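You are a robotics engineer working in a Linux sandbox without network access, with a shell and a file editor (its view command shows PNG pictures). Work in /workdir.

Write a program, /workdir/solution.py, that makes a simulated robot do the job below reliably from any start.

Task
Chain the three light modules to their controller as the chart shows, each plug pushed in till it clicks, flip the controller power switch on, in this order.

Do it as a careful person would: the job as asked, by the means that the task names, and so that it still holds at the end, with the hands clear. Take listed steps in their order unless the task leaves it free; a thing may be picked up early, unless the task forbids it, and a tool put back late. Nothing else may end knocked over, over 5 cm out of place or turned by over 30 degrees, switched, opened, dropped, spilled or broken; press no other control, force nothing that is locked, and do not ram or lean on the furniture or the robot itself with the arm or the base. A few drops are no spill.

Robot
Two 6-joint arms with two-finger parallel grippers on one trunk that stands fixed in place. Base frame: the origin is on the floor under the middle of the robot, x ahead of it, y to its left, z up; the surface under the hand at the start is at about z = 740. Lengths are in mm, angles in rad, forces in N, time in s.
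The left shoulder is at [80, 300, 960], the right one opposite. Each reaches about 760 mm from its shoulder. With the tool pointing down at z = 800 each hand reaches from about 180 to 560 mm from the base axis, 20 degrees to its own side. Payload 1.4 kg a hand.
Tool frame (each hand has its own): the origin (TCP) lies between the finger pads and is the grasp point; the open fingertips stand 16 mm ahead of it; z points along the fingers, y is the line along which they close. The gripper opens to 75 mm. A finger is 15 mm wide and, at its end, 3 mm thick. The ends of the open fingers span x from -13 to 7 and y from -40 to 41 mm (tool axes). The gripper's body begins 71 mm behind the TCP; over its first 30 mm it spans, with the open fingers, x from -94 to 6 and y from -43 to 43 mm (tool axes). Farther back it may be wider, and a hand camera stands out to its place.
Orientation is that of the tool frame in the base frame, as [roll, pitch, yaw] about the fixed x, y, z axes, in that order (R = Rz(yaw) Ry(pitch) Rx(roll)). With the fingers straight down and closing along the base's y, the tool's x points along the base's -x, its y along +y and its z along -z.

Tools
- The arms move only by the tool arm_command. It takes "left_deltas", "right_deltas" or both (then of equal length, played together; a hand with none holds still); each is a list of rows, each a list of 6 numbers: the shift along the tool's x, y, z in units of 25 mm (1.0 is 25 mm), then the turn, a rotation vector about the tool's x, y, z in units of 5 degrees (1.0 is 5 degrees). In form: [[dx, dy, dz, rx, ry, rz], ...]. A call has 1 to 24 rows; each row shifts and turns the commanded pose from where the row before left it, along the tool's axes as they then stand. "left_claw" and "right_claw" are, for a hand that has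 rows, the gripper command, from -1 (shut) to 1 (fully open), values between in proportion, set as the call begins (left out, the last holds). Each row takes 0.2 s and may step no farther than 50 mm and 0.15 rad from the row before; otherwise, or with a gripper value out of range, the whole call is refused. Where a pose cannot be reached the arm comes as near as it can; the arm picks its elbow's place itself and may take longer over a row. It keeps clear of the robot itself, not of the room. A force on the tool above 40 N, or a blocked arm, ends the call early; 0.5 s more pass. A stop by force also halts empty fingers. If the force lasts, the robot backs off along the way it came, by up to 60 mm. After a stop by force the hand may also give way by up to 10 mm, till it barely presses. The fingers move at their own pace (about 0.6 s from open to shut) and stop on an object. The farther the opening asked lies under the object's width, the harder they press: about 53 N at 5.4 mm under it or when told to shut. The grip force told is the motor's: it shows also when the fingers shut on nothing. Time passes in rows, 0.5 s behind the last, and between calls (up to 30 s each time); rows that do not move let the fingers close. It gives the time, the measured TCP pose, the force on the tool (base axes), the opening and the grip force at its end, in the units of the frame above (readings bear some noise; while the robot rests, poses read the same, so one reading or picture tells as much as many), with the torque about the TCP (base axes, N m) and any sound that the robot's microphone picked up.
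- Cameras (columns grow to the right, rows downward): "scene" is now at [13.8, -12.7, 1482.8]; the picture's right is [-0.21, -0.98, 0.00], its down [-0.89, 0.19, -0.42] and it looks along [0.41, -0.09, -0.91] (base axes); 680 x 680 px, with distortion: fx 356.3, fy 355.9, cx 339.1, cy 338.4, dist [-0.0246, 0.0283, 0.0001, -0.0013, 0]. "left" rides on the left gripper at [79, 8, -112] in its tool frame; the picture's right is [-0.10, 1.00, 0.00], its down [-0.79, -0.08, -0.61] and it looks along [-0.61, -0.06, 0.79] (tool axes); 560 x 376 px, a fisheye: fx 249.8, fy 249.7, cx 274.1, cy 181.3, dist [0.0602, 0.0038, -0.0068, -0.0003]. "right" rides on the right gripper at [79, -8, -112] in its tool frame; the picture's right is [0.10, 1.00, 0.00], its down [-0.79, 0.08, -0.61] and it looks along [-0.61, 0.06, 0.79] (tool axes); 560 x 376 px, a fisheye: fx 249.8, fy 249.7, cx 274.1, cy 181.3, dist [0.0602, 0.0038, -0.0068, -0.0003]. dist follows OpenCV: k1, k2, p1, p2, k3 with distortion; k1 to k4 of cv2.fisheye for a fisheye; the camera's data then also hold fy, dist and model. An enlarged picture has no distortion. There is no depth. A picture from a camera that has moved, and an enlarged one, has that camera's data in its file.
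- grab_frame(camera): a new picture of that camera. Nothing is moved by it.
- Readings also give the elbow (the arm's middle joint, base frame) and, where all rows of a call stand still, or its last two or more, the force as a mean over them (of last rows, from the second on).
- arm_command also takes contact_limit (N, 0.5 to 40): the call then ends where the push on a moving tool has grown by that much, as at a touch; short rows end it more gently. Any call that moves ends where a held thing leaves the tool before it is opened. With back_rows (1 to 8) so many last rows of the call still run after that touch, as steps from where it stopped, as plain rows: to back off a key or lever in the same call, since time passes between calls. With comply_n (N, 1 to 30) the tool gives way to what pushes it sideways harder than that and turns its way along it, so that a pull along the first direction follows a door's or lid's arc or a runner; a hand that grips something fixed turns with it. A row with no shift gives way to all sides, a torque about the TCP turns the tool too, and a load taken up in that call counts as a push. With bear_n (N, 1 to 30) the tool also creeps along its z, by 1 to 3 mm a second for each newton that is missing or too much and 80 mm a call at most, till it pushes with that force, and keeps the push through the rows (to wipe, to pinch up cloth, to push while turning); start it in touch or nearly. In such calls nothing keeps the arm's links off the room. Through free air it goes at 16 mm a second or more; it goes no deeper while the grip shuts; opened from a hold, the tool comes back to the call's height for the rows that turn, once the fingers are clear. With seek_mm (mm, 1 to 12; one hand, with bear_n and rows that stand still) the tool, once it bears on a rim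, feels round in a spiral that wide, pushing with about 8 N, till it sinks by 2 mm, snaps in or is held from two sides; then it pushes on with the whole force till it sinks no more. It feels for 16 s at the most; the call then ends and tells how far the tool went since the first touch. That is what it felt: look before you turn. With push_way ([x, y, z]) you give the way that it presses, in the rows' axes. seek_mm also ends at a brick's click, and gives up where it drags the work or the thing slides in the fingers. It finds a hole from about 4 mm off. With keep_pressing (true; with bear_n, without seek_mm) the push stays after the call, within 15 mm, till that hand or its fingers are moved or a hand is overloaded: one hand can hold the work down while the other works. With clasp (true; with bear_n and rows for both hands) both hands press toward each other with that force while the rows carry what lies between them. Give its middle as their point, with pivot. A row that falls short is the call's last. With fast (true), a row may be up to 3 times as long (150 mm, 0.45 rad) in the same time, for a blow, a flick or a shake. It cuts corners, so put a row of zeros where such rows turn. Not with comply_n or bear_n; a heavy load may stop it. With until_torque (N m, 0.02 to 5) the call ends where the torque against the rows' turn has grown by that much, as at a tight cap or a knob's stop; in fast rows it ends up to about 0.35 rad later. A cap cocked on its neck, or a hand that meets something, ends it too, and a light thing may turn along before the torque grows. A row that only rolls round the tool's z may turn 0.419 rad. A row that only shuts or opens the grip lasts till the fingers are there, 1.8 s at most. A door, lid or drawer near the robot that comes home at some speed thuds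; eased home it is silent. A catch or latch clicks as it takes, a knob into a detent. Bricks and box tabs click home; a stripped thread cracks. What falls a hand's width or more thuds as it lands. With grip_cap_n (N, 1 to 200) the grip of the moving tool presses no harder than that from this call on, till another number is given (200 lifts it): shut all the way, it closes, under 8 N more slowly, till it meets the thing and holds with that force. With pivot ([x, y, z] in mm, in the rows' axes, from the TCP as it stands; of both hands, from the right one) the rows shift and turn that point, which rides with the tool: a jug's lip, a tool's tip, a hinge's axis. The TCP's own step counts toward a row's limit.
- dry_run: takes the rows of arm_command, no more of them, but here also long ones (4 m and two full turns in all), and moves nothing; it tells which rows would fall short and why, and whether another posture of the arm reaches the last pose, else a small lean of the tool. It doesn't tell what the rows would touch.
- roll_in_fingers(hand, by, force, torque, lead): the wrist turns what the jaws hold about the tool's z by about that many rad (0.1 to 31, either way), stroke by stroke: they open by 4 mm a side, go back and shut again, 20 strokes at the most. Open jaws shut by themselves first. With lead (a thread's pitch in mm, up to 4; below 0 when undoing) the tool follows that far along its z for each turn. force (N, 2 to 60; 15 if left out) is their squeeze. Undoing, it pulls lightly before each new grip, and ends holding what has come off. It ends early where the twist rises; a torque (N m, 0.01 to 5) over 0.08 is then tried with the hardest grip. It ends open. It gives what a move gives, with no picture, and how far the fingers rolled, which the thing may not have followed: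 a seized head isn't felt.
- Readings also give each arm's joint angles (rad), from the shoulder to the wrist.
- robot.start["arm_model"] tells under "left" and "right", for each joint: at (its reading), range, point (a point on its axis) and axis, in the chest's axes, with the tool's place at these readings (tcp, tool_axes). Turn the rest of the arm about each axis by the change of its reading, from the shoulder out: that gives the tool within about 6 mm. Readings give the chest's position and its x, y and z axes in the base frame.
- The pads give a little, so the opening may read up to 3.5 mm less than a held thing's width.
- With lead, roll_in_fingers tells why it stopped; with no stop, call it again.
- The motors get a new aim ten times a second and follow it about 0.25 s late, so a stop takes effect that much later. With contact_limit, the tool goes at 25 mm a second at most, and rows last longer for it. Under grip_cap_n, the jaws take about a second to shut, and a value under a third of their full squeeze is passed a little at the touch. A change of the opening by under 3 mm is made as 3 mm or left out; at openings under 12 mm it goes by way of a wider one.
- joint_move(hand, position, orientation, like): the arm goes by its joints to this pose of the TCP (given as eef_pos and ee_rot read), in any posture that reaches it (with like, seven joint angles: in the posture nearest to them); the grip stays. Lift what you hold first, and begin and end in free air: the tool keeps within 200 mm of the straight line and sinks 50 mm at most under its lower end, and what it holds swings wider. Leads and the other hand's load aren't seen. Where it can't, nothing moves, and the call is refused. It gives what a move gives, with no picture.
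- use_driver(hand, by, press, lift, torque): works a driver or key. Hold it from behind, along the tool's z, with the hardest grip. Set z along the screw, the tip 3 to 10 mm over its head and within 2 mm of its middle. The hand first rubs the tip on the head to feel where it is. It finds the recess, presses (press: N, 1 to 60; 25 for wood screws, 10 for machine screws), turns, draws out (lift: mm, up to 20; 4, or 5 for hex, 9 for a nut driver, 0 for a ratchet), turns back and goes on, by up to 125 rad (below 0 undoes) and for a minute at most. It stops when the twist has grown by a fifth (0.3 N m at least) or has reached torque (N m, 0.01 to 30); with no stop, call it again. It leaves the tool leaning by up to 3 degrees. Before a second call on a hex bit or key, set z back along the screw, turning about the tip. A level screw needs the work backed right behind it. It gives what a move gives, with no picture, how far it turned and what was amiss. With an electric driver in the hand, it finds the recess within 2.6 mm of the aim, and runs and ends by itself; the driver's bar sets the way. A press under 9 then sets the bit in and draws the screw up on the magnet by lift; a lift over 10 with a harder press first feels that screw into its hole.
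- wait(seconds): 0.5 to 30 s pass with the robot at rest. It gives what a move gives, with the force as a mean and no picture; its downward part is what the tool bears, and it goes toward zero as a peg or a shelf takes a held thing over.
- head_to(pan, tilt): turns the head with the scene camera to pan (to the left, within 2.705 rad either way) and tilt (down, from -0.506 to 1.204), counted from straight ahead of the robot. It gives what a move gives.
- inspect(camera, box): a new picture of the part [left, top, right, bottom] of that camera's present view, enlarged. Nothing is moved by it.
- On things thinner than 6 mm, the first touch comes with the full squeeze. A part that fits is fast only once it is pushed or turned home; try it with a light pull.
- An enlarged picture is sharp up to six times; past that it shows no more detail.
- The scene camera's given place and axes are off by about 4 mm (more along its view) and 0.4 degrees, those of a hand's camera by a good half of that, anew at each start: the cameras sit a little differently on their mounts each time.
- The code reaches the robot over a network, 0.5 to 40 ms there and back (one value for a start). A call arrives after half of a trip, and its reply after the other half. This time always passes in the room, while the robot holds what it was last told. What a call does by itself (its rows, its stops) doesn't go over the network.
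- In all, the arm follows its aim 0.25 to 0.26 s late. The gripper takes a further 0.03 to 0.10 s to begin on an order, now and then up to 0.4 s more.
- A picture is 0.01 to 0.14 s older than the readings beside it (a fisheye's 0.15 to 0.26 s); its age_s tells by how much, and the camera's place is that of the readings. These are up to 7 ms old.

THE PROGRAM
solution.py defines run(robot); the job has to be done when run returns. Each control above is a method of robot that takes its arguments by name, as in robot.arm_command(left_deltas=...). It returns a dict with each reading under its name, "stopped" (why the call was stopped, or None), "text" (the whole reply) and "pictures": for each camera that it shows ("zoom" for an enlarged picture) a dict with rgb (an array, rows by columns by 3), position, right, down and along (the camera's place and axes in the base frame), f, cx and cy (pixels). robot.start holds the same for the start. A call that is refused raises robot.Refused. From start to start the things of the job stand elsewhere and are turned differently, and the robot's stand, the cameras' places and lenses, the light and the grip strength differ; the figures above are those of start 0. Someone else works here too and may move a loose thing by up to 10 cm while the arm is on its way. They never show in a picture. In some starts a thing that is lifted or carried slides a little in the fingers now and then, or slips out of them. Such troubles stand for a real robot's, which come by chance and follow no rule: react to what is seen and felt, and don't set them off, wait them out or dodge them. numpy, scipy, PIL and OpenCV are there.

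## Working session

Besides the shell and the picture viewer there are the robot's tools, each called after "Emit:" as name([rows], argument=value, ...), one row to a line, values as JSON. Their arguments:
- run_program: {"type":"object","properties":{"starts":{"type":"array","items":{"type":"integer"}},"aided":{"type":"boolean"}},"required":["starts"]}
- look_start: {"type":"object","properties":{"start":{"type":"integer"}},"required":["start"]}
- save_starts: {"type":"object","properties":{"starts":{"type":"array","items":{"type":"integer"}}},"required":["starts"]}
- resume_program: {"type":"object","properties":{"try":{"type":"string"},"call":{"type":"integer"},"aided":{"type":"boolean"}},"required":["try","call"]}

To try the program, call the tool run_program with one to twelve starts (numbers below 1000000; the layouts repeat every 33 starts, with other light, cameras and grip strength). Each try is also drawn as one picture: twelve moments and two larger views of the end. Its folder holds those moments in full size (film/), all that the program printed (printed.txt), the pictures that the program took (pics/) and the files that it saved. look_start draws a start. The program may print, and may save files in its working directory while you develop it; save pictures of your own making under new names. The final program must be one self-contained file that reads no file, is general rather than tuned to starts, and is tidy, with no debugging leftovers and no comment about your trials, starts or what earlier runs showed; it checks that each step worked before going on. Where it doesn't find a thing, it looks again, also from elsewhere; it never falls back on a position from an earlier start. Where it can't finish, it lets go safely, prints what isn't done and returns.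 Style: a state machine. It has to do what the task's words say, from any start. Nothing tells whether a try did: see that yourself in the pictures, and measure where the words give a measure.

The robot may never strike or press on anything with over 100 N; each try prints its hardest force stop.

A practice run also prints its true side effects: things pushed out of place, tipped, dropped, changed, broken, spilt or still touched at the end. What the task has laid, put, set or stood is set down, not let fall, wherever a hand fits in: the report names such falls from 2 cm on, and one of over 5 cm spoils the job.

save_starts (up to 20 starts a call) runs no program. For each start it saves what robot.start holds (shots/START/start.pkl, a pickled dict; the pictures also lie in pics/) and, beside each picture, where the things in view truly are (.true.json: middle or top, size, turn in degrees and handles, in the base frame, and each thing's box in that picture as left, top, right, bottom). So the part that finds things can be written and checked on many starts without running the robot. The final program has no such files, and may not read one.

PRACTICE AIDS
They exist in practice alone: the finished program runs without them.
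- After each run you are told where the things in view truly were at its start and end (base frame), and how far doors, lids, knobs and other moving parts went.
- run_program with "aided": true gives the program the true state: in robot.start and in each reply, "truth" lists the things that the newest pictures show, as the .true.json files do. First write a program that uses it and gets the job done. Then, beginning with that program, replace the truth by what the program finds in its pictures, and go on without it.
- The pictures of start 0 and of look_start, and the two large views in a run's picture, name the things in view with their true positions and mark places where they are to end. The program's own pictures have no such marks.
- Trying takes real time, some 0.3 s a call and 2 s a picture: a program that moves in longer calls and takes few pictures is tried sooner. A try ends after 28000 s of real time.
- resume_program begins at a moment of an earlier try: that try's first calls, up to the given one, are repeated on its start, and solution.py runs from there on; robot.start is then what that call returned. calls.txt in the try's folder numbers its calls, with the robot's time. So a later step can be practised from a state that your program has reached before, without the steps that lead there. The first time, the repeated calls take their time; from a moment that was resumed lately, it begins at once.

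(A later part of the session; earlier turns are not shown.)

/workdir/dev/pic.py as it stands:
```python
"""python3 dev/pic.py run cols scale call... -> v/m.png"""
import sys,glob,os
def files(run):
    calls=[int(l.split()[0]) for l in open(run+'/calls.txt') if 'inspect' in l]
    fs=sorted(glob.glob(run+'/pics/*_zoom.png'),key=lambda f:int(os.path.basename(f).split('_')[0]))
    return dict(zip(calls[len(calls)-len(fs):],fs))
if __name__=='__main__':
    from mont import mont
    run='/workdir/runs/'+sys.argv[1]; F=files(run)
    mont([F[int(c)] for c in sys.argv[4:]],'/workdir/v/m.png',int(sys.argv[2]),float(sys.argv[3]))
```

```bash
cd /workdir && cat src/d_plan.py; cat dev/tail.py
```

```text
# ---------------------------------------------------------------- planning, in the rail frame lowered to the bench

PLUG_GRASP = shift(-9.5, 0, 10.5) @ tool(0, 38)       # the tool in the plug frame
PLUG_Z = 7.0
HANG = 190.0            # from the middle of the cord to the tips
HALF_CORD = 172         # along the cord, from its middle to that of a plug
SPREAD = 38.0           # from the middle line of a laid lead to each plug
CARRY_CLEARANCE = 42.0
DRAW = 130.0            # how far a lead is drawn along the bench, out from under another, before it is lifted
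RAIL_TOP = 88.0
BENCH_SPAN = (-790, 290)
PINCH_FOOTPRINT = cuboid((-8, 0, 8), (-15, -7, 0, 7, 15), [0])      # of the open fingers round a cord
PICK_FOOTPRINT = cuboid((-10, 0, 10), (-18, -12, 12, 18), [0])      # and round a plug
SLIDES = cuboid((0, -20, 20), (0, -40, 40), (0, -20, 20, -40, 40))[1:]     # shift in x and y, and turn in degrees


def gripper_points():
    """Points on the outside of the gripper and its camera, in the tool frame."""
    corners = np.array([[6.5, 14, 16], [-6, 14, 16], [-53, 25, -33], [-73, 43, -42], [-94, 43, -71], [-94, 43, -110]])
    edge = np.vstack([np.linspace(a, b, 5) for a, b in zip(corners, corners[1:])])
    rest = [[6, 43, -71], [6, 30, -35], [94, 23, -97], [94, 23, -127]]
    half = np.vstack([edge, rest])
    return np.vstack([half, half * [1, -1, 1]])


GRIPPER = gripper_points()


def clears_rail(pose, margin=10.0):
    x, _, z = apply(pose, GRIPPER).T
    return not np.any((x > -margin) & (z < RAIL_TOP + margin))


class Spot:
    """A place to lay a lead: the point between its tips, the way they face, and how unwelcome the place is."""

    def __init__(self, tips, facing, cost=0.0, spread=SPREAD):
        self.tips, self.facing, self.cost, self.spread = np.array(tips, float), facing, cost, spread

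    def places(self, behind, across):
        return self.tips + cuboid(behind, across, [0])[:, :2] @ [-direction(self.facing), direction(self.facing + 90)]

    def plugs(self):
        return self.places(np.arange(5, 55, 8), (-self.spread, self.spread))

    def whole(self):
        return self.places(np.arange(0, HANG, 8), (-self.spread, 0, self.spread))

    def hold(self):
        return Hold(self.places([HANG - 8], [0])[0], self.facing + 90, self.facing, HANG)


class Hold:
    """A point to pinch a cord at, the cord's heading there, the side to which the latches will face when it hangs,
    and how far it will hang. The line is the stretch of cord round it; the draw is a shift in y before the lift."""

    def __init__(self, point, heading, facing, hang, cost=0.0, line=None, draw=0.0):
        self.point, self.heading, self.facing, self.hang = point, heading, facing, hang
        self.cost, self.line, self.draw = cost, line, draw


def spots_before(y, x=-17):
    """Spots from which plugs can be taken to the sockets round y."""
    return [Spot([x - 0.9 * abs(facing), y + aside], facing, 0.6 * abs(aside) + 1.5 * abs(facing))
            for aside in (0, -25, 25, -50, 50) for facing in (0, -15, 15, -30, 30)]


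def spare_spots():
    ys = np.arange(*BENCH_SPAN, 35)
    spots = [Spot([-17, y], 0) for y in ys] + [Spot([-108, y], facing, 45) for y in ys for facing in (90, -90)]
    return [spot for spot in spots if all(BENCH_SPAN[0] < y < BENCH_SPAN[1] for _, y in spot.whole())]


class Carry:
    """One hand's way of lifting a lead by its cord and laying it down on a spot, latches up."""

    LEAN_COSTS = {0: 0, 10: 15, -10: 15, 22: 55, -22: 40}      # upright fingers get farthest under the cord

    def __init__(self, hand, bench, link, hold, reverse, lean):
        self.hand, self.bench, self.link, self.hold = hand, bench, link, hold
        self.heading, self.lean = hold.heading + reverse, lean
        self.cost = hold.cost + self.LEAN_COSTS[lean]
        self.shoulder = apply(inverse(bench), hand.arm.points[0])[:2]
        self.grasp = self.pose(hold.point, 0, self.heading, 0)
        self.lift = self.transit = self.lay = None

    def pose(self, point, height, heading, bank):
        """The fingertips at a point; the tool banks away from the shoulder about the cord, for reach."""
        bank *= math.sin(math.radians(bearing(point - self.shoulder) - heading))
        return (self.bench @ shift(*point, height) @ turn("z", heading) @ turn("x", bank) @ tool(0, self.lean)
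                @ shift(-min(6, max(-6, self.lean / 4)), 0, -16))

    def tilted(self, angle):
        """The grasp tilted about the cord, so that the finger nearer to the bench's edge rises."""
        axis = self.bench[:3, :2] @ direction(self.heading % 180)
        return nudged(self.grasp, np.r_[angle * axis, 0, 0, 0], apply(self.bench, [*self.hold.point, 0]))

    def can_grasp(self):
        reached = self.hand.arm.reaches([self.grasp, shift(z=70) @ self.grasp])
        return reached and clears_rail(inverse(self.bench) @ self.grasp)

    def price(self, spot, bank):
        return self.cost + spot.cost + 0.3 * bank

    def routed(self, spot, bank):
        """A copy with the lift, the transit and the laying down laid out; None if the arm cannot follow them."""
        hang, ahead, least = self.hold.hang, direction(spot.facing), wrap(spot.facing - self.hold.facing)
        top, heading = hang + CARRY_CLEARANCE, self.heading + least
        if not self.hand.arm.reaches([self.pose(spot.tips, hang - 8, heading, bank)]):
            return None
        start, draw = self.hold.point, self.hold.draw
        first, last = np.array([np.clip(start[0], -140, -90), start[1] + draw]), spot.tips - 50 * ahead
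        carry = copy.copy(self)
        carry.cost = self.price(spot, bank)
        carry.spot, carry.bank = spot, bank  #DBG
        carry.lift = [self.pose(start, 30, self.heading, 0), self.pose(first, top, self.heading, bank)]
        if draw:
            carry.lift.insert(1, self.pose(first, 70, self.heading, bank / 3))
        carry.lay = [self.pose(spot.tips - 35 * ahead, hang + 8, heading, bank)]
        carry.lay += [self.pose(spot.tips - (hang - 8) * math.sin(a) * ahead, 14 + (hang - 22) * math.cos(a), heading,
                                bank * (0.5 + 0.5 * math.cos(a))) for a in np.linspace(0, math.pi / 2, 7)]
        for swing in (least, least - math.copysign(360, least))[:len(self.link.open)]:
            carry.transit = [self.pose(first + part * (last - first), top, self.heading + part * swing, bank)
                             for part in np.linspace(0, 1, 7)[1:]]
            if self.hand.arm.reaches(carry.transit + carry.lift + carry.lay + [between(*carry.lift[-2:], 0.5)]):
                return carry if clears_rail(inverse(self.bench) @ carry.lay[-1]) else None
        return None

    def slid(self, move):
        """A copy that only slides the lead, with its plugs on the bench; None if the arm cannot follow."""
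        carry, start, end = copy.copy(self), self.hold.point, apply_flat(move, self.hold.point)
        heading = self.heading + bearing(move[:, 0])
        carry.lift = [self.pose(start, 25, self.heading, 0)]
        carry.transit, carry.lay = ([self.pose(end, height, heading, 0)] for height in (25, 6))
        carry.spot, carry.bank = Spot(end - start, 999 + round(bearing(move[:, 0]))), 0; carry.move = move  #DBG
        reached = self.hand.arm.reaches(carry.transit + carry.lay)
        return carry if reached and clears_rail(inverse(self.bench) @ carry.lay[0]) else None


class Link:
    """A lead and the two sockets that it is to join. Its zone is the part of the bench that it will then cover."""

    def __init__(self, colour, sockets):
        self.colour, self.sockets, self.open = colour, sockets, list(sockets)
        self.spots = spots_before(np.mean(sockets))
        self.zone = Spot([0, np.mean(sockets)], 0, spread=(sockets[0] - sockets[1]) / 2).whole()
        self.forget()

    def forget(self):
        """Drops what was learnt about the lead as it lay."""
        self.roll = 0       # in degrees, of a plug that was seen not to lie latch up
        self.picks = 0      # how often one of its plugs was tried; it is laid anew rather than tried on and on
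        self.pinches = []   # the points at which its cord was tried


class Pick:
    """A plug to be taken to a socket, or one that sticks in it already."""

    def __init__(self, hand, link, plug, socket, sticking=False):
        self.hand, self.link, self.plug, self.socket, self.sticking = hand, link, plug, socket, sticking
        self.partner = None     # the lead's other plug, while that is loose too


class Planner:
    """Chooses the next thing to do from one look at the bench."""

    NO_WAY = 400.0      # the cost of a carry that cannot be made
    AWKWARD = 300.0     # the cost from which other ways are looked for

    def __init__(self, hands, bench, links, pictures):
        self.hands, self.bench, self.links = hands, bench, links
        view = TopView(pictures, bench @ shift(z=PLUG_Z), (-270, 0), (BENCH_SPAN[0] - 60, BENCH_SPAN[1] + 60))
        self.leads = {link: Lead(view, link.colour) for link in links}
        self.filled = [y for link in links for y in link.sockets
                       if sits_in(pictures, link.colour, bench @ shift(0, y, -BENCH_Z))]
        for link in links:
            if len(self.leads[link].plugs) > len(link.open):
                link.open = [y for y in link.sockets if y in link.open or y not in self.filled]
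        self.loose = [link for link in links if len(link.open) == 2]
        self.lines = {link: self.line(link) for link in links}

    def line(self, link):
        """The cord's line from the plug that is home, or else from one on the bench."""
        lead = self.leads[link]
        ends = [np.array([-20, y]) for y in link.sockets if y not in link.open] or lead.plugs
        return lead.cord(*ends) if link.open and ends and len(lead.points) else np.empty((0, 2))

    def others(self, link, among):
        """The points that the other leads take up, hidden stretches of cord included."""
        parts = [np.vstack([self.leads[other].points, self.lines[other][::3]]) for other in among if other is not link]
        return np.vstack([np.empty((0, 2))] + parts)

    def has_room(self, link):
        return gap(link.zone, self.others(link, self.loose)) > 10

    def cover(self, link, other):
        """The x at which the other lead lies on this one's cord, or minus infinity."""
        line = self.lines[link]
        covered = line[self.leads[other].shows(line) & ~self.leads[link].shows(line)]
        return covered[:, 0].mean() if len(covered) > 1 else -np.inf

    def under(self, link, other):
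        return self.cover(link, other) > -np.inf

    def pinned(self, link):
        """Whether a lead that lies on it has to go first. Of two that are hooked into each other, the one that is
        covered nearer to the bench's edge goes first, as it swings the other's plugs toward the rail."""
        return any(self.cover(link, other) > self.cover(other, link) for other in self.loose)

    def draw(self, link):
        """Lifting a lead at once would throw over another that lies on it, so it is first drawn away from its plugs."""
        line = self.lines[link]
        covered = any(self.under(link, other) for other in self.links)
        return DRAW * unit(line[len(line) // 2] - line[[0, -1]].mean(0))[1] if covered else 0.0

    def next_pick(self):
        """A lead that is half plugged in comes first. A loose one is begun only if both its plugs can be taken,
        with the plug that lies farther ahead and whose way the other does not cross."""
        for link in sorted(self.links, key=lambda link: len(link.open)):
            plugs = self.leads[link].plugs
            sticking = [y for y in link.open if y in self.filled]
            if sticking and len(plugs) < len(link.open):
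                return self.handed(link, shift(8 - TIP, sticking[0], -BENCH_Z), sticking[0], sticking=True)
            hindered = link in self.loose and (self.pinned(link) or not self.has_room(link))
            if not link.open or len(plugs) != len(link.open) or link.roll or link.picks > 1 or hindered:
                continue
            picks = [self.pick(link, plug, socket) for plug, socket in zip(plugs, link.open)]
            if all(picks):
                crowding = [max(0, 70 - abs(other[1] - socket)) for other, socket in zip(plugs[::-1], link.open)]
                first, *rest = (picks[i] for i in np.argsort(crowding - np.array(plugs)[:, 0]))
                first.partner = rest[0] if rest else None
                return first
        return None

    def pick(self, link, plug, socket):
        """The pick of a plug that lies before its socket with room for the fingers, or None."""
        x, y, heading = plug
        pose = shift(x, y, PLUG_Z) @ turn("z", heading) @ shift(3)
        fingers = apply_flat(pose, PICK_FOOTPRINT)
        plugged = cuboid(np.arange(-80, 0, 10), self.filled, [0]).reshape(-1, 3)[:, :2]
        beside = np.vstack([plugged] + [other[:2] for other in self.leads[link].plugs if other is not plug])
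        if abs(heading) > 70 or abs(y - socket) > 130 or not clears_rail(pose @ PLUG_GRASP, 5) \
                or gap(fingers, self.others(link, self.links)) < 4 or gap(fingers, beside) < 15:
            return None
        return self.handed(link, pose, socket)

    def handed(self, link, pose, socket, sticking=False):
        """The pick for the nearer hand that reaches both the plug and the socket, or None."""
        stations = [pose, shift(z=90) @ pose] + [shift(depth - TIP, socket, -BENCH_Z) for depth in (-35, HOME_DEPTH)]
        for hand in sorted(self.hands, key=lambda hand: norm(hand.arm.points[0] - apply(self.bench, [0, socket, 0]))):
            if hand.arm.reaches([self.bench @ station @ PLUG_GRASP for station in stations]):
                return Pick(hand, link, self.bench @ pose, socket, sticking)
        return None

    def next_carry(self):
        """Fetches in a lead that hangs off the bench, or a lead's last plug. Else brings a lead before its sockets;
        failing that, out of another's way, nearer to them, or to where its middle can be taken."""
        grasps = {link: self.grasps(link, self.holds(link)) for link in self.links if link.open}
        for link in grasps:
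            spots = []
            if link not in self.loose:
                spots = spots_before(link.open[0], -50)
            elif len(self.leads[link].plugs) < 2 and not self.pinned(link):
                spots = self.free(link, spare_spots())
            if carry := self.carry(grasps[link], spots):
                return carry
        uppermost = {link: grasps[link] for link in self.loose if not self.pinned(link)}
        pinned = {link: grasps[link] for link in self.loose if link not in uppermost}
        return self.best_move(uppermost) or self.best_move(pinned)

    def best_move(self, grasps):
        """The carry or slide, by one of these grasps of each lead, that leaves the least work; or None."""
        direct = [self.carry(grasps[link], self.free(link, link.spots)) for link in grasps if self.has_room(link)]
        options = [(carry.cost, carry) for carry in direct if carry]
        if all(cost > self.AWKWARD for cost, _ in options):
            for link in grasps:
                options += [*self.detours(link, grasps[link]), *self.slides(link, grasps[link])]
        return min(options, key=lambda option: option[0], default=(0, None))[1]

    def holds(self, link, most_aside=15, move=np.eye(4)):
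        """A loose lead has to be held near its middle to hang evenly, one that is plugged in just behind its free plug.
        With a move, these are the holds that the lead would offer after it."""
        lead, others, holds = self.leads[link], self.others(link, self.links), []
        line, plugs = apply_flat(move, self.lines[link]), [apply_flat(move, plug) for plug in lead.plugs]
        if len(line) < 60:
            return holds
        headings = np.unwrap(bearing(ndimage.gaussian_filter1d(line, 6, axis=0, order=1, mode="nearest").T), period=360)
        inward = math.copysign(90, headings[-20] - headings[20]) + (180 if link.roll == 180 else 0)
        middle, draw = len(line) // 2 if len(plugs) == 2 else min(HALF_CORD, len(line) - 9), self.draw(link)
        for i in range(middle % 15 + 15, len(line) - 8, 15):
            point, heading, aside = line[i], headings[i], abs(i - middle)
            room = gap(apply_flat(shift(*point) @ turn("z", heading), PINCH_FOOTPRINT), others)
            overhang, bare = max(0, BENCH_EDGE + 10 - point[0]), lead.shows(self.lines[link][i - 8:i + 9]).all()
            if room < 4 or overhang > 20 or gap([point], plugs) < 42 or not bare:
                continue
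            tried = sum(norm(point - other) < 8 for other in link.pinches)
            cost, stretch = 4 * max(0, 18 - room) + 4 * overhang + 60 * tried ** 2, line[max(0, i - 70):i + 70]
            if link in self.loose and aside <= most_aside:
                holds.append(Hold(point, heading, heading + inward, HANG + aside, cost + 1.5 * aside, stretch, draw))
            elif link not in self.loose and i > 160:
                hang = min(len(line) - i + 13, 110) if plugs else 110
                holds.append(Hold(point, heading, heading, hang, cost + len(line) - i, stretch))
        return holds

    def free(self, link, spots):
        others = self.others(link, self.links)
        return [spot for spot in spots if gap(spot.whole(), others) > 12 and gap(spot.plugs(), others) > 25]

    def grasps(self, link, holds):
        ways = itertools.product(self.hands, [self.bench], [link], holds, (0, 180), Carry.LEAN_COSTS)
        grasps = [carry for carry in itertools.starmap(Carry, ways) if carry.can_grasp()]
        least = min((carry.cost for carry in grasps), default=0)
        return [carry for carry in grasps if carry.cost < least + 100]

    @staticmethod
    def carry(grasps, spots):
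        """The most welcome carry from one of the grasps to one of the spots, or None."""
        options = sorted(itertools.product(grasps, spots, (0, 25, 45, 60)), key=lambda option: Carry.price(*option))
        return next(filter(None, itertools.starmap(Carry.routed, options)), None)

    def detours(self, link, grasps):
        """Carries to spare spots, each with what it adds to the work. They are of use where they make room for
        another lead, or where this one can go on from there to its sockets."""
        def price(carry):
            return carry.cost if carry else self.NO_WAY

        rest, expected = set(self.loose) - {link}, self.has_room(link)
        hindered = {other for other in rest if gap(other.zone, self.leads[link].points) < 30 or self.under(other, link)}
        waiting = {other for other in hindered if gap(other.zone, self.others(other, rest)) > 10}
        saved = price(self.carry(grasps, link.spots))
        for spot in self.free(link, spare_spots()) if hindered or expected else []:
            if first := self.carry(grasps, [spot]):
                second = self.carry(self.grasps(link, [spot.hold()]), link.spots)
                passing = expected and second
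                blocked = set() if passing else {other for other in rest if gap(other.zone, spot.whole()) < 35}
                work = first.cost + price(second) - saved / 2 + 100 * len(blocked)
                yield work + (0 if passing or waiting - blocked else self.NO_WAY), first

    def slides(self, link, grasps):
        """Slides after which the lead is easier to carry, each with what it adds to the work; as a last resort, any
        safe one. A lead that is hooked into another takes that along, so it is not pulled from it or to the edge."""
        def price(ways):
            carry = self.carry(ways, spots)
            return carry.cost if carry else self.NO_WAY

        lead, others = self.leads[link], self.others(link, self.links)
        own = self.free(link, link.spots) if self.has_room(link) else []
        spots = own or self.free(link, spare_spots())[::3]
        handles, before = sorted(self.grasps(link, self.holds(link, 120)), key=lambda carry: carry.cost), price(grasps)
        draw = self.draw(link)
        for x, y, degrees in SLIDES if handles and lead.plugs else []:
            pivot = shift(*np.mean(lead.plugs, 0)[:2])
            move = shift(x, y) @ pivot @ turn("z", degrees) @ inverse(pivot)
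            plugs, line = apply_flat(move, lead.plugs), apply_flat(move, self.lines[link])
            inward, along = (line - self.lines[link])[len(line) // 2]
            drags = draw and (inward < -5 or along * np.sign(draw) < 20)
            if gap(plugs, others) < 25 or plugs[:, 0].max() > -28 or line[:, 0].max() > -10 or drags:
                continue
            if slide := next(filter(None, (carry.slid(move) for carry in handles)), None):
                after = price(self.grasps(link, self.holds(link, move=move)))
                risk = 0.3 * max(0, BENCH_EDGE + 60 - plugs[:, 0].min()) ** 2 + 3 * max(0, 10 - gap(line, others))
                work = 0.5 * after + 0.2 * (slide.cost + math.hypot(x, y, degrees)) + risk
                if after < before - 40:
                    yield work + (0 if own else 150), slide
                elif before == self.NO_WAY:
                    yield work + 3 * self.NO_WAY, slide


TOPS = []
import pickle, zlib, io, base64
class Counter:
    def __init__(s, r): s.r, s.calls, s.start, s.Refused = r, 0, r.start, r.Refused
    def __getattr__(s, n):
        def f(**k):
            s.calls += 1
            return getattr(s.r, n)(**k)
        return f
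def flat(o, memo):
    """objects -> plain data"""
    if isinstance(o, Counter): return ('@robot',)
    if isinstance(o, np.ndarray) and o.dtype == np.uint8 and o.size > 9999: return ('@img', o.shape)
    if isinstance(o, State): return ('@state', o.name)
    if isinstance(o, itertools.cycle): return ('@cycle',)
    if type(o).__name__ in globals() and hasattr(o, '__dict__'):
        if id(o) in memo: return ('@ref', id(o))
        memo[id(o)] = 1
        return ('@obj', id(o), type(o).__name__, flat(o.__dict__, memo))
    if isinstance(o, dict): return ('@dict', [(flat(k, memo), flat(v, memo)) for k, v in o.items() if k != 'truth'])
    if isinstance(o, list): return [flat(v, memo) for v in o]
    if isinstance(o, tuple): return ('@tuple', [flat(v, memo) for v in o])
    return o
def unflat(o, memo):
    if isinstance(o, list): return [unflat(v, memo) for v in o]
    if not isinstance(o, tuple): return o
    k = o[0]
    if k == '@robot': return memo['robot']
    if k == '@img': return np.zeros(o[1], np.uint8)
    if k == '@state': return State[o[1]]
    if k == '@cycle': return itertools.cycle(VIEWPOINTS)
    if k == '@ref': return memo[o[1]]
    if k == '@dict': return {unflat(a, memo): unflat(b, memo) for a, b in o[1]}
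    if k == '@tuple': return tuple(unflat(o[1], memo))
    memo[o[1]] = x = object.__new__(globals()[o[2]]); x.__dict__.update(unflat(o[3], memo)); return x
def dump(job, state):
    if state.name in 'SURVEY SWITCH RECOVER ORIENT': print(state.name, job.robot.calls)
    open('st_%03d_%s.pkl' % (job.robot.calls, state.name), 'wb').write(zlib.compress(pickle.dumps(flat([job, state], {}))))
RESUME = None
def experiment(job): job.work()
def run(robot):
    robot = Counter(robot)
    try:
        if RESUME:
            robot.calls = RESUME[0]
            job, state = unflat(pickle.loads(zlib.decompress(base64.b64decode(RESUME[1]))), {'robot': robot}); job.resumed = state
        else: job = Job(robot)
        experiment(job)
    except Exception:
        import traceback; print('CRASH', traceback.format_exc())
    print(' ' * 3000)
```

```bash
cd /workdir && ls -lt dev | head -8; cat dev/lib.py; for f in $(ls -t dev/*.py | head -3); do echo "== $f"; cat $f | head -60; done; ls runs; ls runs/042* | head -30
```

```text
total 13096
-rw-r--r-- 1 agent agent     4419 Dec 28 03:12 o17.py
-rw-r--r-- 1 agent agent      940 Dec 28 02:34 x41.py
-rw-r--r-- 1 agent agent     1071 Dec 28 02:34 tidy.py
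-rw-r--r-- 1 agent agent      712 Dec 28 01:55 x38.py
-rw-r--r-- 1 agent agent      391 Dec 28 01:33 t16.py
-rw-r--r-- 1 agent agent     3724 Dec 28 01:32 o12.py
-rw-r--r-- 1 agent agent      883 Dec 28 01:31 o16.py
import glob,pickle,time,json,sys,os
for f in sorted(glob.glob('/workdir/src/[a-z]_*.py')): exec(compile(open(f).read(),f,'exec'))
np.set_printoptions(precision=1,suppress=True,linewidth=200)
def load(path):
    d=json.load(open(path[:-4]+'.json')); d['rgb']=cv2.imread(path)[...,::-1].copy(); return Picture(d)
exec(open('/workdir/dev/tail.py').read())
from pic import files
def state(run,call,name='*'):
    f=sorted(glob.glob(f'/workdir/runs/{run}/st_{call:03d}_{name}.pkl'))[0]
    return unflat(pickle.loads(zlib.decompress(open(f,'rb').read())),{'robot':None})[0]
def pic(run,call): return load(files('/workdir/runs/'+run)[call])
== dev/o17.py
"""planner sequence on all 33 layouts, painted from the truth"""
exec(open('/workdir/dev/lib.py').read())
from multiprocessing import Pool
class Rb: pass
rb=Rb(); rb.start=pickle.load(open('/workdir/shots/14/start.pkl','rb'))
H=[Hand(rb,s) for s in ('left','right')]
RGB=dict(yellow=(220,190,40),blue=(40,80,190),red=(200,40,40))
def paint(view,colour,pts,plugs):
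    P=lambda p:(np.array(p)-view.corner)[...,::-1].round().astype(np.int32)
    cv2.polylines(view.rgb,[P(pts)],False,RGB[colour],4)
    for x,y,h in plugs: cv2.fillConvexPoly(view.rgb,P(apply(shift(x,y)@turn('z',h),[[-14,-8,0],[14,-8,0],[14,8,0],[-14,8,0]])[:,:2]),RGB[colour])
def U(mid,h,half,depth):
    t=np.linspace(-np.pi/2,np.pi/2,14); f,s=direction(h),direction(h+90)
    pts=np.array([mid-half*s]+[mid-(depth-half+half*np.cos(u))*f+half*np.sin(u)*s for u in t]+[mid+half*s])
    return pts,[(*pts[0],h),(*pts[-1],h)]
def one(a):
    global TopView
    n,flip=a; t0=time.time(); TV=TopView
    rnd=np.random.default_rng(n)
    def layout(k):
        T=json.load(open(glob.glob('/workdir/shots/%d/pics/*scene.true.json'%k)[0])); T=T if isinstance(T,list) else T['things']
        sw=[t for t in T if 'switch' in t['name']][0]['centre']; return T,shift(sw[0]-49,sw[1]-60,740)
    bench=layout(rnd.integers(33))[1]
    view=TV([],bench@shift(z=PLUG_Z),(-270,0),(BENCH_SPAN[0]-60,BENCH_SPAN[1]+60)); TopView=lambda *a:view; out=['rail %d %d'%tuple(bench[:2,3])]; W={}
    for c in (('red','yellow','blue'),('blue','yellow','red'))[flip==1]:
        while True:
            T,b=layout(rnd.integers(33))
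            P=[t for t in T if t['name']==c+' plug']; mid=np.mean([p['centre'][:2] for p in P],0)-b[:2,3]+rnd.uniform(-1,1,2)*(10,20)
            h=bearing(sum(direction(p[KEY]+90) for p in P))+rnd.uniform(-6,6); u=U(mid,h,50,146); pp=np.array(u[1])[:,:2]
            dense=lambda p:np.vstack([np.linspace(x,y,12) for x,y in zip(p,p[1:])])
            if u[0][:,0].min()>-222 and u[0][:,0].max()<-15 and pp[:,0].min()>-205 and pp[:,0].max()<-25 and all(gap(pp,dense(w[0]))>25 and gap(np.array(w[1])[:,:2],dense(u[0]))>25 for w in W.values()): break
        W[c]=u
    hooked=flip>1
    L=[Link(c,s) for c,s in zip(COLOURS,LINKS)]
    for step in range(16):
        view.rgb[:]=130
        for c in W: paint(view,c,*W[c])
        if hooked:
            y,b=np.array(W['yellow'][0]),np.array(W['blue'][0])
            from scipy.interpolate import interp1d
            dense=lambda p:interp1d(np.r_[0,np.cumsum(norm(np.diff(p,axis=0)))],p,axis=0)(np.arange(0,norm(np.diff(p,axis=0)).sum(),1))
            y,b=dense(y),dense(b); near=np.where(cdist(y,b).min(1)<2)[0]
            if len(near):
                k=(near[0]+near[-1])//2; paint(view,'yellow',*W['yellow']); paint(view,'blue',*W['blue']); paint(view,'yellow',y[:k] if flip==2 else y[k:],[])
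        if not any(l.open for l in L): break
        pl=Planner(H,bench,L,[])
        if step==0: out.append(''.join(a.colour[0]+'<'+b.colour[0]+' ' for a in L for b in L if pl.under(a,b)))
        c=pl.next_pick() or pl.next_carry()
        if c is None: out.append('STUCK'); cv2.imwrite('/workdir/v/stuck%d.png'%n,view.rgb[::-1,::-1,::-1]); break
        l=c.link; old=W.pop(l.colour)
        if isinstance(c,Pick):
            l.open=[]; a,b=l.sockets; W[l.colour]=([[0,a],[-120,a],[-165,(a+b)/2],[-120,b],[0,b]],[]); out.append('['+l.colour[0]+']')
        elif c.spot.facing>900:
            m=c.spot.tips; W[l.colour]=(apply_flat(c.move,old[0]),[(*apply_flat(c.move,p),p[2]+c.spot.facing-999) for p in old[1]]); out.append('%s%s SLIDE a%d l%d %d,%d t%d'%(l.colour[0],c.hand.side[0].upper(),c.hold.hang-HANG,c.lean,*m,c.spot.facing-999))
        else:
            hooked=hooked and l.colour=='red'
            s=c.spot; W[l.colour]=U(s.places([30],[0])[0],s.facing,42,158)
            out.append('%s%s%s%s b%d>%d%s'%(l.colour[0],c.hand.side[0].upper(),' a15'*int(c.hold.hang>HANG)+(' DRAW%d'%c.hold.draw if c.hold.draw else ''),' l%d'%c.lean if c.lean else '',c.bank,s.tips[1],'/%d'%s.facing if s.facing else ''))
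    else: out.append('LOOP')
    TopView=TV
== dev/x41.py
def experiment(job):
    import random
    s = job.robot.start; rnd = random.Random(str(s['left_eef_pos']) + str(s['right_eef_pos']))
    n_c, n_p, cnt = rnd.choice([1, 2, 3]), rnd.choice([1, 2, 3, 4]), {'c': 0, 'p': 0}
    carry0, align0 = Job.carry, Job.align
    def carry(self):
        c = self.plan
        if len(c.transit) > 1:
            cnt['c'] += 1
            if cnt['c'] == n_c:
                k = rnd.choice([0, 2, 4]); print('DROP cord', k)
                self.hand.line(*c.lift, *c.transit[:k + 1], step=15); self.hand.set_opening(12); self.hand.set_opening(0)
                c.lift = [c.transit[k]]; c.transit = c.transit[k:]
        return carry0(self)
    def align(self):
        if self.entries == 0:
            cnt['p'] += 1
            if cnt['p'] == n_p: print('DROP plug'); self.hand.set_opening(24); self.hand.set_opening(0)
        return align0(self)
    Job.carry, Job.align = carry, align
    job.work()
== dev/tidy.py
"""normalises blank lines; reports unused names and long lines on stderr"""
import sys,re,ast
s=open(sys.argv[1]).read()
s=re.sub(r'[ \t]+\n','\n',s)
s=re.sub(r'\n{4,}','\n\n\n',s)
s=re.sub(r'\n\n\n(?= )','\n\n',s)
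s=re.sub(r'\n+(?=# -{20})','\n\n\n',s).strip('\n')+'\n'
t=ast.parse(s)
names=[n.name for n in ast.walk(t) if isinstance(n,(ast.FunctionDef,ast.ClassDef))]+[x.id for n in t.body if isinstance(n,ast.Assign) for tt in n.targets for x in ast.walk(tt) if isinstance(x,ast.Name)]
names+=[a.asname or a.name for n in t.body if isinstance(n,(ast.Import,ast.ImportFrom)) for a in n.names]
names+=[n.attr for n in ast.walk(t) if isinstance(n,ast.Attribute) and isinstance(n.ctx,ast.Store)]
loads={n.id for n in ast.walk(t) if isinstance(n,ast.Name) and isinstance(n.ctx,ast.Load)}|{n.attr for n in ast.walk(t) if isinstance(n,ast.Attribute) and isinstance(n.ctx,ast.Load)}
print('unused:',sorted(set(names)-loads-{'run','__init__'}),file=sys.stderr)
print('long:',[(i+1,len(l)) for i,l in enumerate(s.split('\n')) if len(l)>120],file=sys.stderr)
sys.stdout.write(s)
003_start30
004_start30
005_start30
006_start0
007_start0
008_start14
008_start19
009_start14
010_start14
011_start14
012_start14
012_start47
012_start80
013_start47
014_start1
014_start13
014_start17
014_start2
014_start21
014_start24
014_start27
014_start3
014_start31
014_start32
014_start5
014_start8
015_start0
015_start13
015_start19
015_start21
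015_start26
015_start30
016_start0
016_start21
017_start0
017_start19
017_start30
018_start0
018_start19
018_start30
019_start19
020_start0
020_start19
020_start30
021_start0
022_start0
023_start0
024_start0
025_start0
026_start0
026_start13
026_start2
026_start26
026_start4
026_start8
027_start2
027_start4
027_start50
027_start54
027_start64
027_start65
028_start2
029_start2
030_start2
031_start100
031_start102
031_start104
031_start105
031_start122
031_start123
031_start127
031_start128
032_start105
033_start103
033_start108
033_start110
033_start112
033_start114
033_start138
034_start145
034_start147
034_start149
034_start153
034_start163
035_start145
035_start147
035_start149
035_start153
035_start163
036_start145
036_start153
036_start163
036_start171
036_start178
036_start186
037_start149
037_start153
037_start163
037_start186
038_start211
038_start219
038_start244
038_start252
039_start219
040_start238
040_start241
040_start243
040_start245
040_start247
040_start249
040_start251
040_start253
040_start256
040_start258
041_start231
041_start232
041_start234
041_start237
041_start239
041_start240
042_start266
042_start268
042_start269
042_start273
042_start275
042_start277
042_start279
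042_start281
042_start285
042_start295
043_start297
043_start298
043_start300
043_start303
043_start316
043_start320
043_start321
043_start323
043_start325
043_start326
043_start327
043_start329
runs/042_start266:
calls.txt
film
film.png
pics
printed.txt
solution.py
st_000_ORIENT.pkl
st_008_SURVEY.pkl
st_011_PINCH.pkl
st_021_CARRY.pkl
st_030_SURVEY.pkl
st_034_PINCH.pkl
st_043_CARRY.pkl
st_051_SURVEY.pkl
st_056_PINCH.pkl
st_065_CARRY.pkl
st_073_SURVEY.pkl
st_077_PICK.pkl
st_099_ALIGN.pkl
st_114_PUSH.pkl
st_120_RELEASE.pkl
st_123_SURVEY.pkl
st_128_PICK.pkl
st_140_ALIGN.pkl
st_149_PUSH.pkl
st_158_RELEASE.pkl
st_161_SURVEY.pkl
st_165_PINCH.pkl
st_175_CARRY.pkl
```

```bash
cd /workdir && cat src/b_parts.py; nproc
```

```text
# ---------------------------------------------------------------- the plugs

def rounded_box(half, radius):
    arc = np.linspace(0, np.pi / 2, 4)
    octant = [[np.cos(u) * np.cos(v), np.sin(u) * np.cos(v), np.sin(v)] for v in arc[:-1] for u in arc] + [[0, 0, 1]]
    return ((np.array(half) - radius + radius * np.array(octant)) * cuboid(*[(-1, 1)] * 3)[:, None]).reshape(-1, 3)


def cone(*rings):
    angles = np.arange(24) * np.pi / 12
    return np.array([[x, radius * np.cos(a), radius * np.sin(a)] for x, radius in rings for a in angles])


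BODY = rounded_box((14, 8, 7), 1.95)
BOOT = cone((-14, 5.12), (-24.1, 3.13))
LATCH = cuboid((0, 12.9), (-2.85, 2.85), (5, 7.64))
CORD_END = cone((-24.1, 2.5), (-45, 4.5))
TIP = 27.0              # from the middle of the body to the end of the metal tip
HOME_DEPTH = 12.9       # how far the tip is in its socket after the click
CORD_RADIUS = 2.3
COLOURS = ("yellow", "blue", "red")


def hull(pixels):
    return cv2.convexHull(pixels.astype(np.float32), returnPoints=False).ravel()


def sides(polygon):
    """The sides of a convex polygon and their outward normals."""
    side = np.roll(polygon, -1, 0) - polygon
    normals = unit(side[:, ::-1] * [1, -1])
    return side, normals * np.sign(((polygon - polygon.mean(0)) * normals).sum(1))[:, None]


class Shape:
    """A thing of one colour made of convex solids, the largest first. Hiding solids only cover its outline,
    and plain(points) tells which points of it can be trusted."""

    def __init__(self, solids, hiding=(), plain=None):
        self.solids, self.hiding, self.plain = list(solids), list(hiding), plain

    def outline(self, picture, pose):
        """Points on the outline, with inward normals."""
        parts = []
        for solid in self.solids + self.hiding:
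            pixels = picture.project(apply(pose, solid))
            order = hull(pixels)
            parts.append((solid[order], pixels[order], *sides(pixels[order])))
        points, normals = [], []
        for k, (solid, polygon, side, outward) in enumerate(parts[:len(self.solids)]):
            length = np.r_[0, np.cumsum(norm(side))]
            along = np.arange(1.5, length[-1], 3)
            i = np.searchsorted(length, along) - 1
            part = ((along - length[i]) / norm(side)[i])[:, None]
            pixels, spots = polygon[i] + part * side[i], solid[i] * (1 - part) + np.roll(solid, -1, 0)[i] * part
            keep = self.plain(spots) if self.plain else np.ones(len(i), bool)
            for _, other, _, other_outward in parts[:k] + parts[k + 1:]:
                keep &= ((pixels[:, None] - other) * other_outward).sum(2).max(1) > 1
            points.append(spots[keep])
            normals.append(-outward[i][keep])
        return np.vstack(points), np.vstack(normals)

    def centred(self, picture, colour, guess, reach):
        """The guess shifted across the view, by up to reach, onto the best fitting coloured patch."""
        pixels = picture.project(apply(guess, self.solids[0]))
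        corner = np.floor(pixels.min(0) - 0.12 * np.ptp(pixels, axis=0))
        template = np.full(np.ceil(1.24 * np.ptp(pixels, axis=0)).astype(int)[::-1] + 1, -0.5, np.float32)
        cv2.fillConvexPoly(template, np.round(pixels[hull(pixels)] - corner).astype(np.int32), 1)
        middle, pad = guess[:3, 3], max(template.shape)
        mask = np.pad(colour_mask(picture.rgb, colour).astype(np.float32), pad)
        score = cv2.matchTemplate(mask, template, cv2.TM_CCORR)
        moves = np.moveaxis(np.indices(score.shape)[::-1], 0, -1) - pad - corner
        way = norm(moves) / (reach * picture.scale(middle))
        score = np.where(way > 1, -1, score * (1 - 0.2 * way))
        return frame(guess[:3, :3], picture.displaced(middle, moves[np.unravel_index(score.argmax(), score.shape)]))

    def fit(self, picture, colour, guess, reach, spread=(0.1, 10), turns=()):
        """The thing's pose and the share of its outline that fits. A guess that fits badly is also tried turned."""
        view, fits = (picture, colour_strength(picture.rgb, colour), self.outline), []
        for turned in [guess] + [guess @ other for other in turns]:
            start = self.centred(picture, colour, turned, reach)
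            fits.append(fit_edges([view], start, start[:3, 3], spread, (1.8, 1.2, 0.7, 0.4, 0.25, 0.25)))
            if fits[-1][1] > 0.85:
                break
        return max(fits, key=lambda fit: fit[1])


def clear_of_pads(points):
    x, y, z = points.T
    return (abs(y) < 6.3) | ((x < -11.5) & (z < -3))


PLUG = Shape([BODY, BOOT, LATCH], [CORD_END])
HELD_PLUG = Shape([BODY, BOOT, LATCH], [CORD_END], clear_of_pads)
ROLLS = (0, 180, 90, -90)       # in degrees: the ways in which a plug can lie
ROCKER = Shape([rounded_box((17, 10, 2.5), 1.9)])


# ---------------------------------------------------------------- the rail

LINKS = ((0, -115), (-205, -315), (-405, -515))     # y of the sockets LINE - A IN, A OUT - B IN, B OUT - C IN
LAST_SOCKET = -605
LABELS = (-160, -360, -560)                         # y of the yellow labels A, B and C
LABEL_Z = 5.9
BENCH_Z = -36.0                                     # the bench's top
BENCH_EDGE = -226.0                                 # x of its front edge
BENCH_HEIGHT = 740.0                                # above the floor
LAMP = np.array([0, -55.5, -1])                     # the controller's lamp, from the rocker
SWITCH = shift(49, 60, 43.2) @ turn("y", 7)         # the rocker when it is off

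# Rectangles on the faces as (right, left, bottom, top), from the middle of their socket or label.
MOUTH, SURROUND, LABEL = (-6.5, 6.5, -4.5, 4.5), (-10.6, 10.6, -8.7, 8.7), (-13.07, 13.07, -9.25, 21.05)
WORD_LINE = ((13.2, 15, 17.5, 26.8), (4.8, 6.6, 17.5, 26.8), (1.2, 2.8, 17.5, 26.8), (-5.1, -3.5, 17.5, 26.8),
             (-9, -7.2, 17.5, 26.8))
WORD_IN = ((4.5, 7, 17.8, 28.5), (0.5, 2.8, 17.8, 28.5), (-6.35, -4.2, 17.8, 28.5))
WORD_OUT = ((1.2, 3.6, 20, 28.1), (-5.3, -2.9, 20, 28.1), (-2.4, 0.7, 17.9, 19.85), (-11.7, -9.3, 17.9, 28.1))


def rail_model():
    """Points on the edges of the sockets, labels and letters, and the direction in which it gets brighter there."""
    outs, ins = [y for y, _ in LINKS[1:]] + [LAST_SOCKET], [y for _, y in LINKS]
    dark = [(y, MOUTH) for y in [0] + ins + outs] + [(0, stroke) for stroke in WORD_LINE]
    light = [*itertools.product(ins, WORD_IN + (SURROUND,)), *itertools.product(outs, WORD_OUT + (SURROUND,)),
             *itertools.product(LABELS, [LABEL])]
    rows = []
    for outward, rectangles in ((1, dark), (-1, light)):
        for y, (right, left, bottom, top) in rectangles:
            ys, zs = (np.linspace(a + 0.6, b - 0.6, int((b - a) / 1.7) + 2) for a, b in ((right, left), (bottom, top)))
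            rows += [[0, y + edge, z, 0, side * outward, 0] for edge, side in ((right, -1), (left, 1)) for z in zs]
            rows += [[0, y + a, edge, 0, 0, side * outward] for edge, side in ((bottom, -1), (top, 1)) for a in ys]
    return np.hsplit(np.array(rows, float), 2)


RAIL_POINTS, RAIL_RISES = rail_model()


def rail_view(picture, hiding):
    """A picture of the rail, made ready for fit_edges. The hiding solids stand before the rail."""
    hidden = cv2.dilate(picture.covered(hiding), disc(7))

    def edges(_, pose):
        pixels = picture.project(apply(pose, RAIL_POINTS))
        seen = picture.holds(pixels, 4)
        seen[seen] = hidden[tuple(pixels[seen].round().astype(int).T[::-1])] == 0
        points, rises, pixels = RAIL_POINTS[seen], RAIL_RISES[seen], pixels[seen]
        along = picture.project(apply(pose, points + np.cross(rises, [0.5, 0, 0]))) - pixels
        across = picture.project(apply(pose, points + rises / 2)) - pixels
        normals = unit(along[:, ::-1] * [1, -1])
        return points, normals * np.sign((across * normals).sum(1))[:, None]

    return picture, colour_strength(picture.rgb, "grey"), edges


def search_rail(view, guess, centre, reach):
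    """Twists about the centre, by up to reach across the view, that lay the rail on the picture; the best first."""
    picture, grey, edges = view
    span = int(reach * picture.scale(centre))
    slopes = np.stack([np.pad(cv2.Sobel(cv2.GaussianBlur(grey, (0, 0), 2), -1, *order) / 8, span + 1)
                       for order in ((1, 0), (0, 1))], -1)
    sight, trials = unit(centre - picture.place), []
    for roll, farther in itertools.product(np.radians(np.arange(-6, 6.1, 1.5)), (-12, -6, 0, 6, 12)):
        twist = np.r_[sight * roll, sight * farther]
        pose = nudged(guess, twist, centre)
        points, normals = edges(picture, pose)
        score = np.zeros((span + 1, span + 1))
        for (u, v), normal in zip(picture.project(apply(pose, points[::2])).round().astype(int) + 1, normals[::2]):
            score += np.clip(slopes[v:v + 2 * span + 1:2, u:u + 2 * span + 1:2] @ normal, -4, 4)
        move = 2 * np.array(np.unravel_index(score.argmax(), score.shape))[::-1] - span
        twist[3:] = picture.displaced(centre + twist[3:], move) - centre
        trials.append((score.max(), twist))
    return [twist for _, twist in sorted(trials, key=lambda trial: -trial[0])]


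def fit_rail(pictures, guess, centre, spread, reach=0, hiding=()):
    """The rail's pose and the share of its edges that fit. Where the guess fits badly, it is sought within reach."""
    views, reaches = [rail_view(picture, hiding) for picture in pictures], (3, 2, 1.5, 1, 0.6, 0.4, 0.3)
    best = fit_edges(views, guess, centre, spread, reaches)
    for _ in range(4 if reach else 0):
        if best[1] > 0.72:
            break
        twists = [None] + search_rail(views[0], guess, centre, reach)[:4]
        fits = [fit_edges(views, guess, centre, spread, reaches, twist) for twist in twists]
        best = max([best] + fits, key=lambda fit: fit[1])
        guess, centre = best[0], apply(best[0] @ inverse(guess), centre)
    return best


# ---------------------------------------------------------------- the bench from above

class TopView:
    """Pictures drawn onto the xy plane of a frame, one pixel a millimetre: rows run along x, columns along y."""

    def __init__(self, pictures, plane, xs, ys):
        self.corner = np.array([xs[0], ys[0]], float)
        places = np.stack(np.meshgrid(np.arange(*xs), np.arange(*ys), [0], indexing="ij"), -1)[:, :, 0]
        self.rgb = np.zeros(places.shape, np.uint8)
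        for picture in pictures:
            pixels = picture.project(apply(plane, places)).astype(np.float32)
            seen = picture.holds(pixels)
            self.rgb[seen] = cv2.remap(picture.rgb, pixels, None, cv2.INTER_LINEAR)[seen]

    def blobs(self, mask, least, most=np.inf):
        return [middle[::-1] + self.corner for middle in blobs(mask, least, most)]

    def sample(self, image, points):
        cells = np.moveaxis(np.asarray(points)[..., :2] - self.corner, -1, 0)
        return ndimage.map_coordinates(image.astype(np.float32), cells, order=1, mode="nearest")


def find_rail(pictures):
    """The rail's pose from its three labels, or None."""
    height = BENCH_HEIGHT - BENCH_Z
    view = TopView(pictures, shift(z=height + LABEL_Z), (300, 750), (-750, 550))
    yellow = cv2.morphologyEx(colour_mask(view.rgb, "yellow").astype(np.uint8), cv2.MORPH_CLOSE, disc(11))
    labels, trials = view.blobs(cv2.morphologyEx(yellow, cv2.MORPH_OPEN, disc(9)), 200, 1100), []
    for a, b, c in itertools.permutations(labels, 3):
        heading = bearing(a - c) - 90
        if abs(norm(a - c) - (LABELS[0] - LABELS[2])) < 20 and norm(a + c - 2 * b) < 16 and abs(heading) < 30:
            middle = np.r_[(a + b + c) / 3, height]
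            guess = shift(*middle) @ turn("z", heading) @ shift(y=-LABELS[1])
            trials.append(fit_rail(pictures, guess, middle, (0.002, 2)))
    rail, share = max(trials, key=lambda trial: trial[1], default=(None, 0))
    return rail if share > 0.35 else None


def grid(cost):
    """The graph that joins each cell of an image of costs to its neighbours."""
    index = np.arange(cost.size).reshape(cost.shape)
    pairs = [(index[:-1], index[1:], 1), (index[:, :-1], index[:, 1:], 1),
             (index[:-1, :-1], index[1:, 1:], 2 ** 0.5), (index[:-1, 1:], index[1:, :-1], 2 ** 0.5)]
    a, b, length = (np.concatenate(part, axis=None) for part in zip(*(np.broadcast_arrays(*pair) for pair in pairs)))
    return sparse.csr_matrix((length * (cost.flat[a] + cost.flat[b]) / 2, (a, b)), (cost.size, cost.size))


class Lead:
    """A lead as a top view shows it. Its plugs on the bench are (x, y, heading in degrees), from left to right."""

    def __init__(self, view, colour):
        self.view, self.colour = view, colour
        patches, _ = ndimage.label(colour_mask(view.rgb, colour), np.ones((3, 3)))
        self.mask = (patches > 0) & (np.bincount(patches.ravel())[patches] > 40)
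        self.points = np.argwhere(self.mask)[::5] + view.corner
        bodies = cv2.morphologyEx(self.mask.astype(np.uint8), cv2.MORPH_OPEN, disc(11))
        middles = [middle for middle in view.blobs(bodies, 150) if BENCH_EDGE < middle[0] < -15][:2]
        self.plugs = [np.r_[middle, self.heading(middle)] for middle in sorted(middles, key=lambda middle: -middle[1])]

    def heading(self, middle):
        """A plug points away from the side on which its cord leaves."""
        angles = np.radians(np.arange(0, 360, 2))
        rays = middle - np.c_[np.cos(angles), np.sin(angles)][:, None] * np.arange(10, 36)[:, None]
        cover = ndimage.gaussian_filter1d(self.view.sample(self.mask, rays).mean(1), 2, mode="wrap")
        return wrap(np.degrees(angles[cover.argmax()]))

    def route(self, cost, starts, end=None):
        """The cheapest way from one of the starts to the end, or else to the cord's farthest point on the bench."""
        points, cells = np.argwhere(self.mask) + self.view.corner, np.flatnonzero(self.mask)
        firsts = [cells[norm(points - start[:2]).argmin()] for start in starts]
        far, previous, _ = dijkstra(grid(cost), directed=False, indices=firsts, return_predecessors=True, min_only=True)
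        if end is None:
            merit = np.where((points[:, 0] > BENCH_EDGE) & (far[cells] < 900), far[cells], 0)
        else:
            merit = -norm(points - end[:2])
        path = [cells[merit.argmax()]]
        while path[-1] not in firsts:
            path.append(previous[path[-1]])
        return np.c_[np.unravel_index(path[::-1], cost.shape)] + self.view.corner

    def cord(self, start, end=None):
        """The cord's line, a point each millimetre, to the end or as far as it lies on the bench. It bridges short
        gaps, and where the two halves cross it goes out along one side of their loop and back along the other."""
        cost = 1 + 60 * (1 - cv2.GaussianBlur(self.mask.astype(np.float32), (0, 0), 1.5)) ** 4
        way = self.route(cost, [start], end)
        if end is not None and len(way) < 190:
            out = self.route(cost, [start, end])
            cv2.circle(cost, (out[-12:][0] - self.view.corner)[::-1].astype(int).tolist(), 6, 1000, -1)
            other = max(start, end, key=lambda plug: norm(plug[:2] - out[0]))
            way = np.vstack([out, self.route(cost, out[-1:], other)])
        line = ndimage.gaussian_filter1d(way, 3, axis=0, mode="nearest")
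        along = np.r_[0, np.cumsum(norm(np.diff(line, axis=0)))]
        return np.stack([np.interp(np.arange(along[-1] + 1), along, line[:, i]) for i in range(2)], 1)

    def shows(self, points):
        return self.view.sample(self.mask, points) > 0.5


def read_chart(picture):
    """The leads' colours from the controller outward, as the thin arcs on the white chart show them, or None."""
    paleness = cv2.medianBlur(picture.rgb.min(2), 31)
    strengths = [colour_strength(picture.rgb, colour) for colour in COLOURS]
    thin = np.array([cv2.morphologyEx(strength, cv2.MORPH_TOPHAT, disc(11)) for strength in strengths])
    drawn = (paleness > 0.75 * paleness.max()) & (thin.max(0) > 35)
    arcs = [blobs(drawn & (thin.argmax(0) == i), 120) for i in range(len(COLOURS))]
    if not all(arcs):
        return None
    order = np.argsort([found[0][0] for found in arcs])
    a, b, c = (arcs[i][0] for i in order)
    return [COLOURS[i] for i in order] if norm(a + c - 2 * b) < 0.2 * norm(c - a) else None


def sits_in(pictures, colour, socket):
    """Whether a plug of that colour stands out of a socket."""
    body = apply(socket, cuboid(np.arange(-26, -10, 2), (-4, 0, 4), [5]))
    return any(picture.share(colour_mask(picture.rgb, colour), body) > 0.6 for picture in pictures)


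def lamp_is_lit(picture):
    """Whether the lamp's green shows on the pale housing, and not as the dark disc that it is when off."""
    rim = len(picture.rgb) // 7
    red, green, _ = np.moveaxis(cv2.GaussianBlur(picture.rgb.astype(np.float32), (0, 0), 2)[rim:-rim, rim:-rim], -1, 0)
    dark = cv2.morphologyEx((green < 0.7 * np.median(green)).astype(np.uint8), cv2.MORPH_OPEN, disc(31))
    return (green - red > np.median(green - red) + 15).mean() > 0.01 and dark.mean() < 0.03


def find_cord(picture, colour, line, plane, reach):
    """The shift in the plane, by up to reach, that lays the line best on the cord, and the share that then lies on it.
    The dark fingers may hide up to half of it."""
    low, high = np.floor(line.min(0)) - reach - 5, np.ceil(line.max(0)) + reach + 5
    view = TopView([picture], plane, *zip(low, high))
    mask, brightness = colour_mask(view.rgb, colour), view.rgb.max(2)
    hidden = (brightness < 0.5 * np.percentile(brightness, 80)) & ~mask
    moves = cuboid(*[np.arange(-reach, reach + 1)] * 2, [0])[:, :2]
    likelihood = cv2.GaussianBlur(mask.astype(np.float32), (0, 0), 2) + 0.25 * hidden
    score = view.sample(likelihood, line + moves[:, None]).mean(1)
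    move = moves[(score * (1 - 0.15 * (norm(moves) / reach) ** 2)).argmax()]
    return move, view.sample(mask, line + move).mean() / max(0.5, 1 - view.sample(hidden, line + move).mean())


2
```

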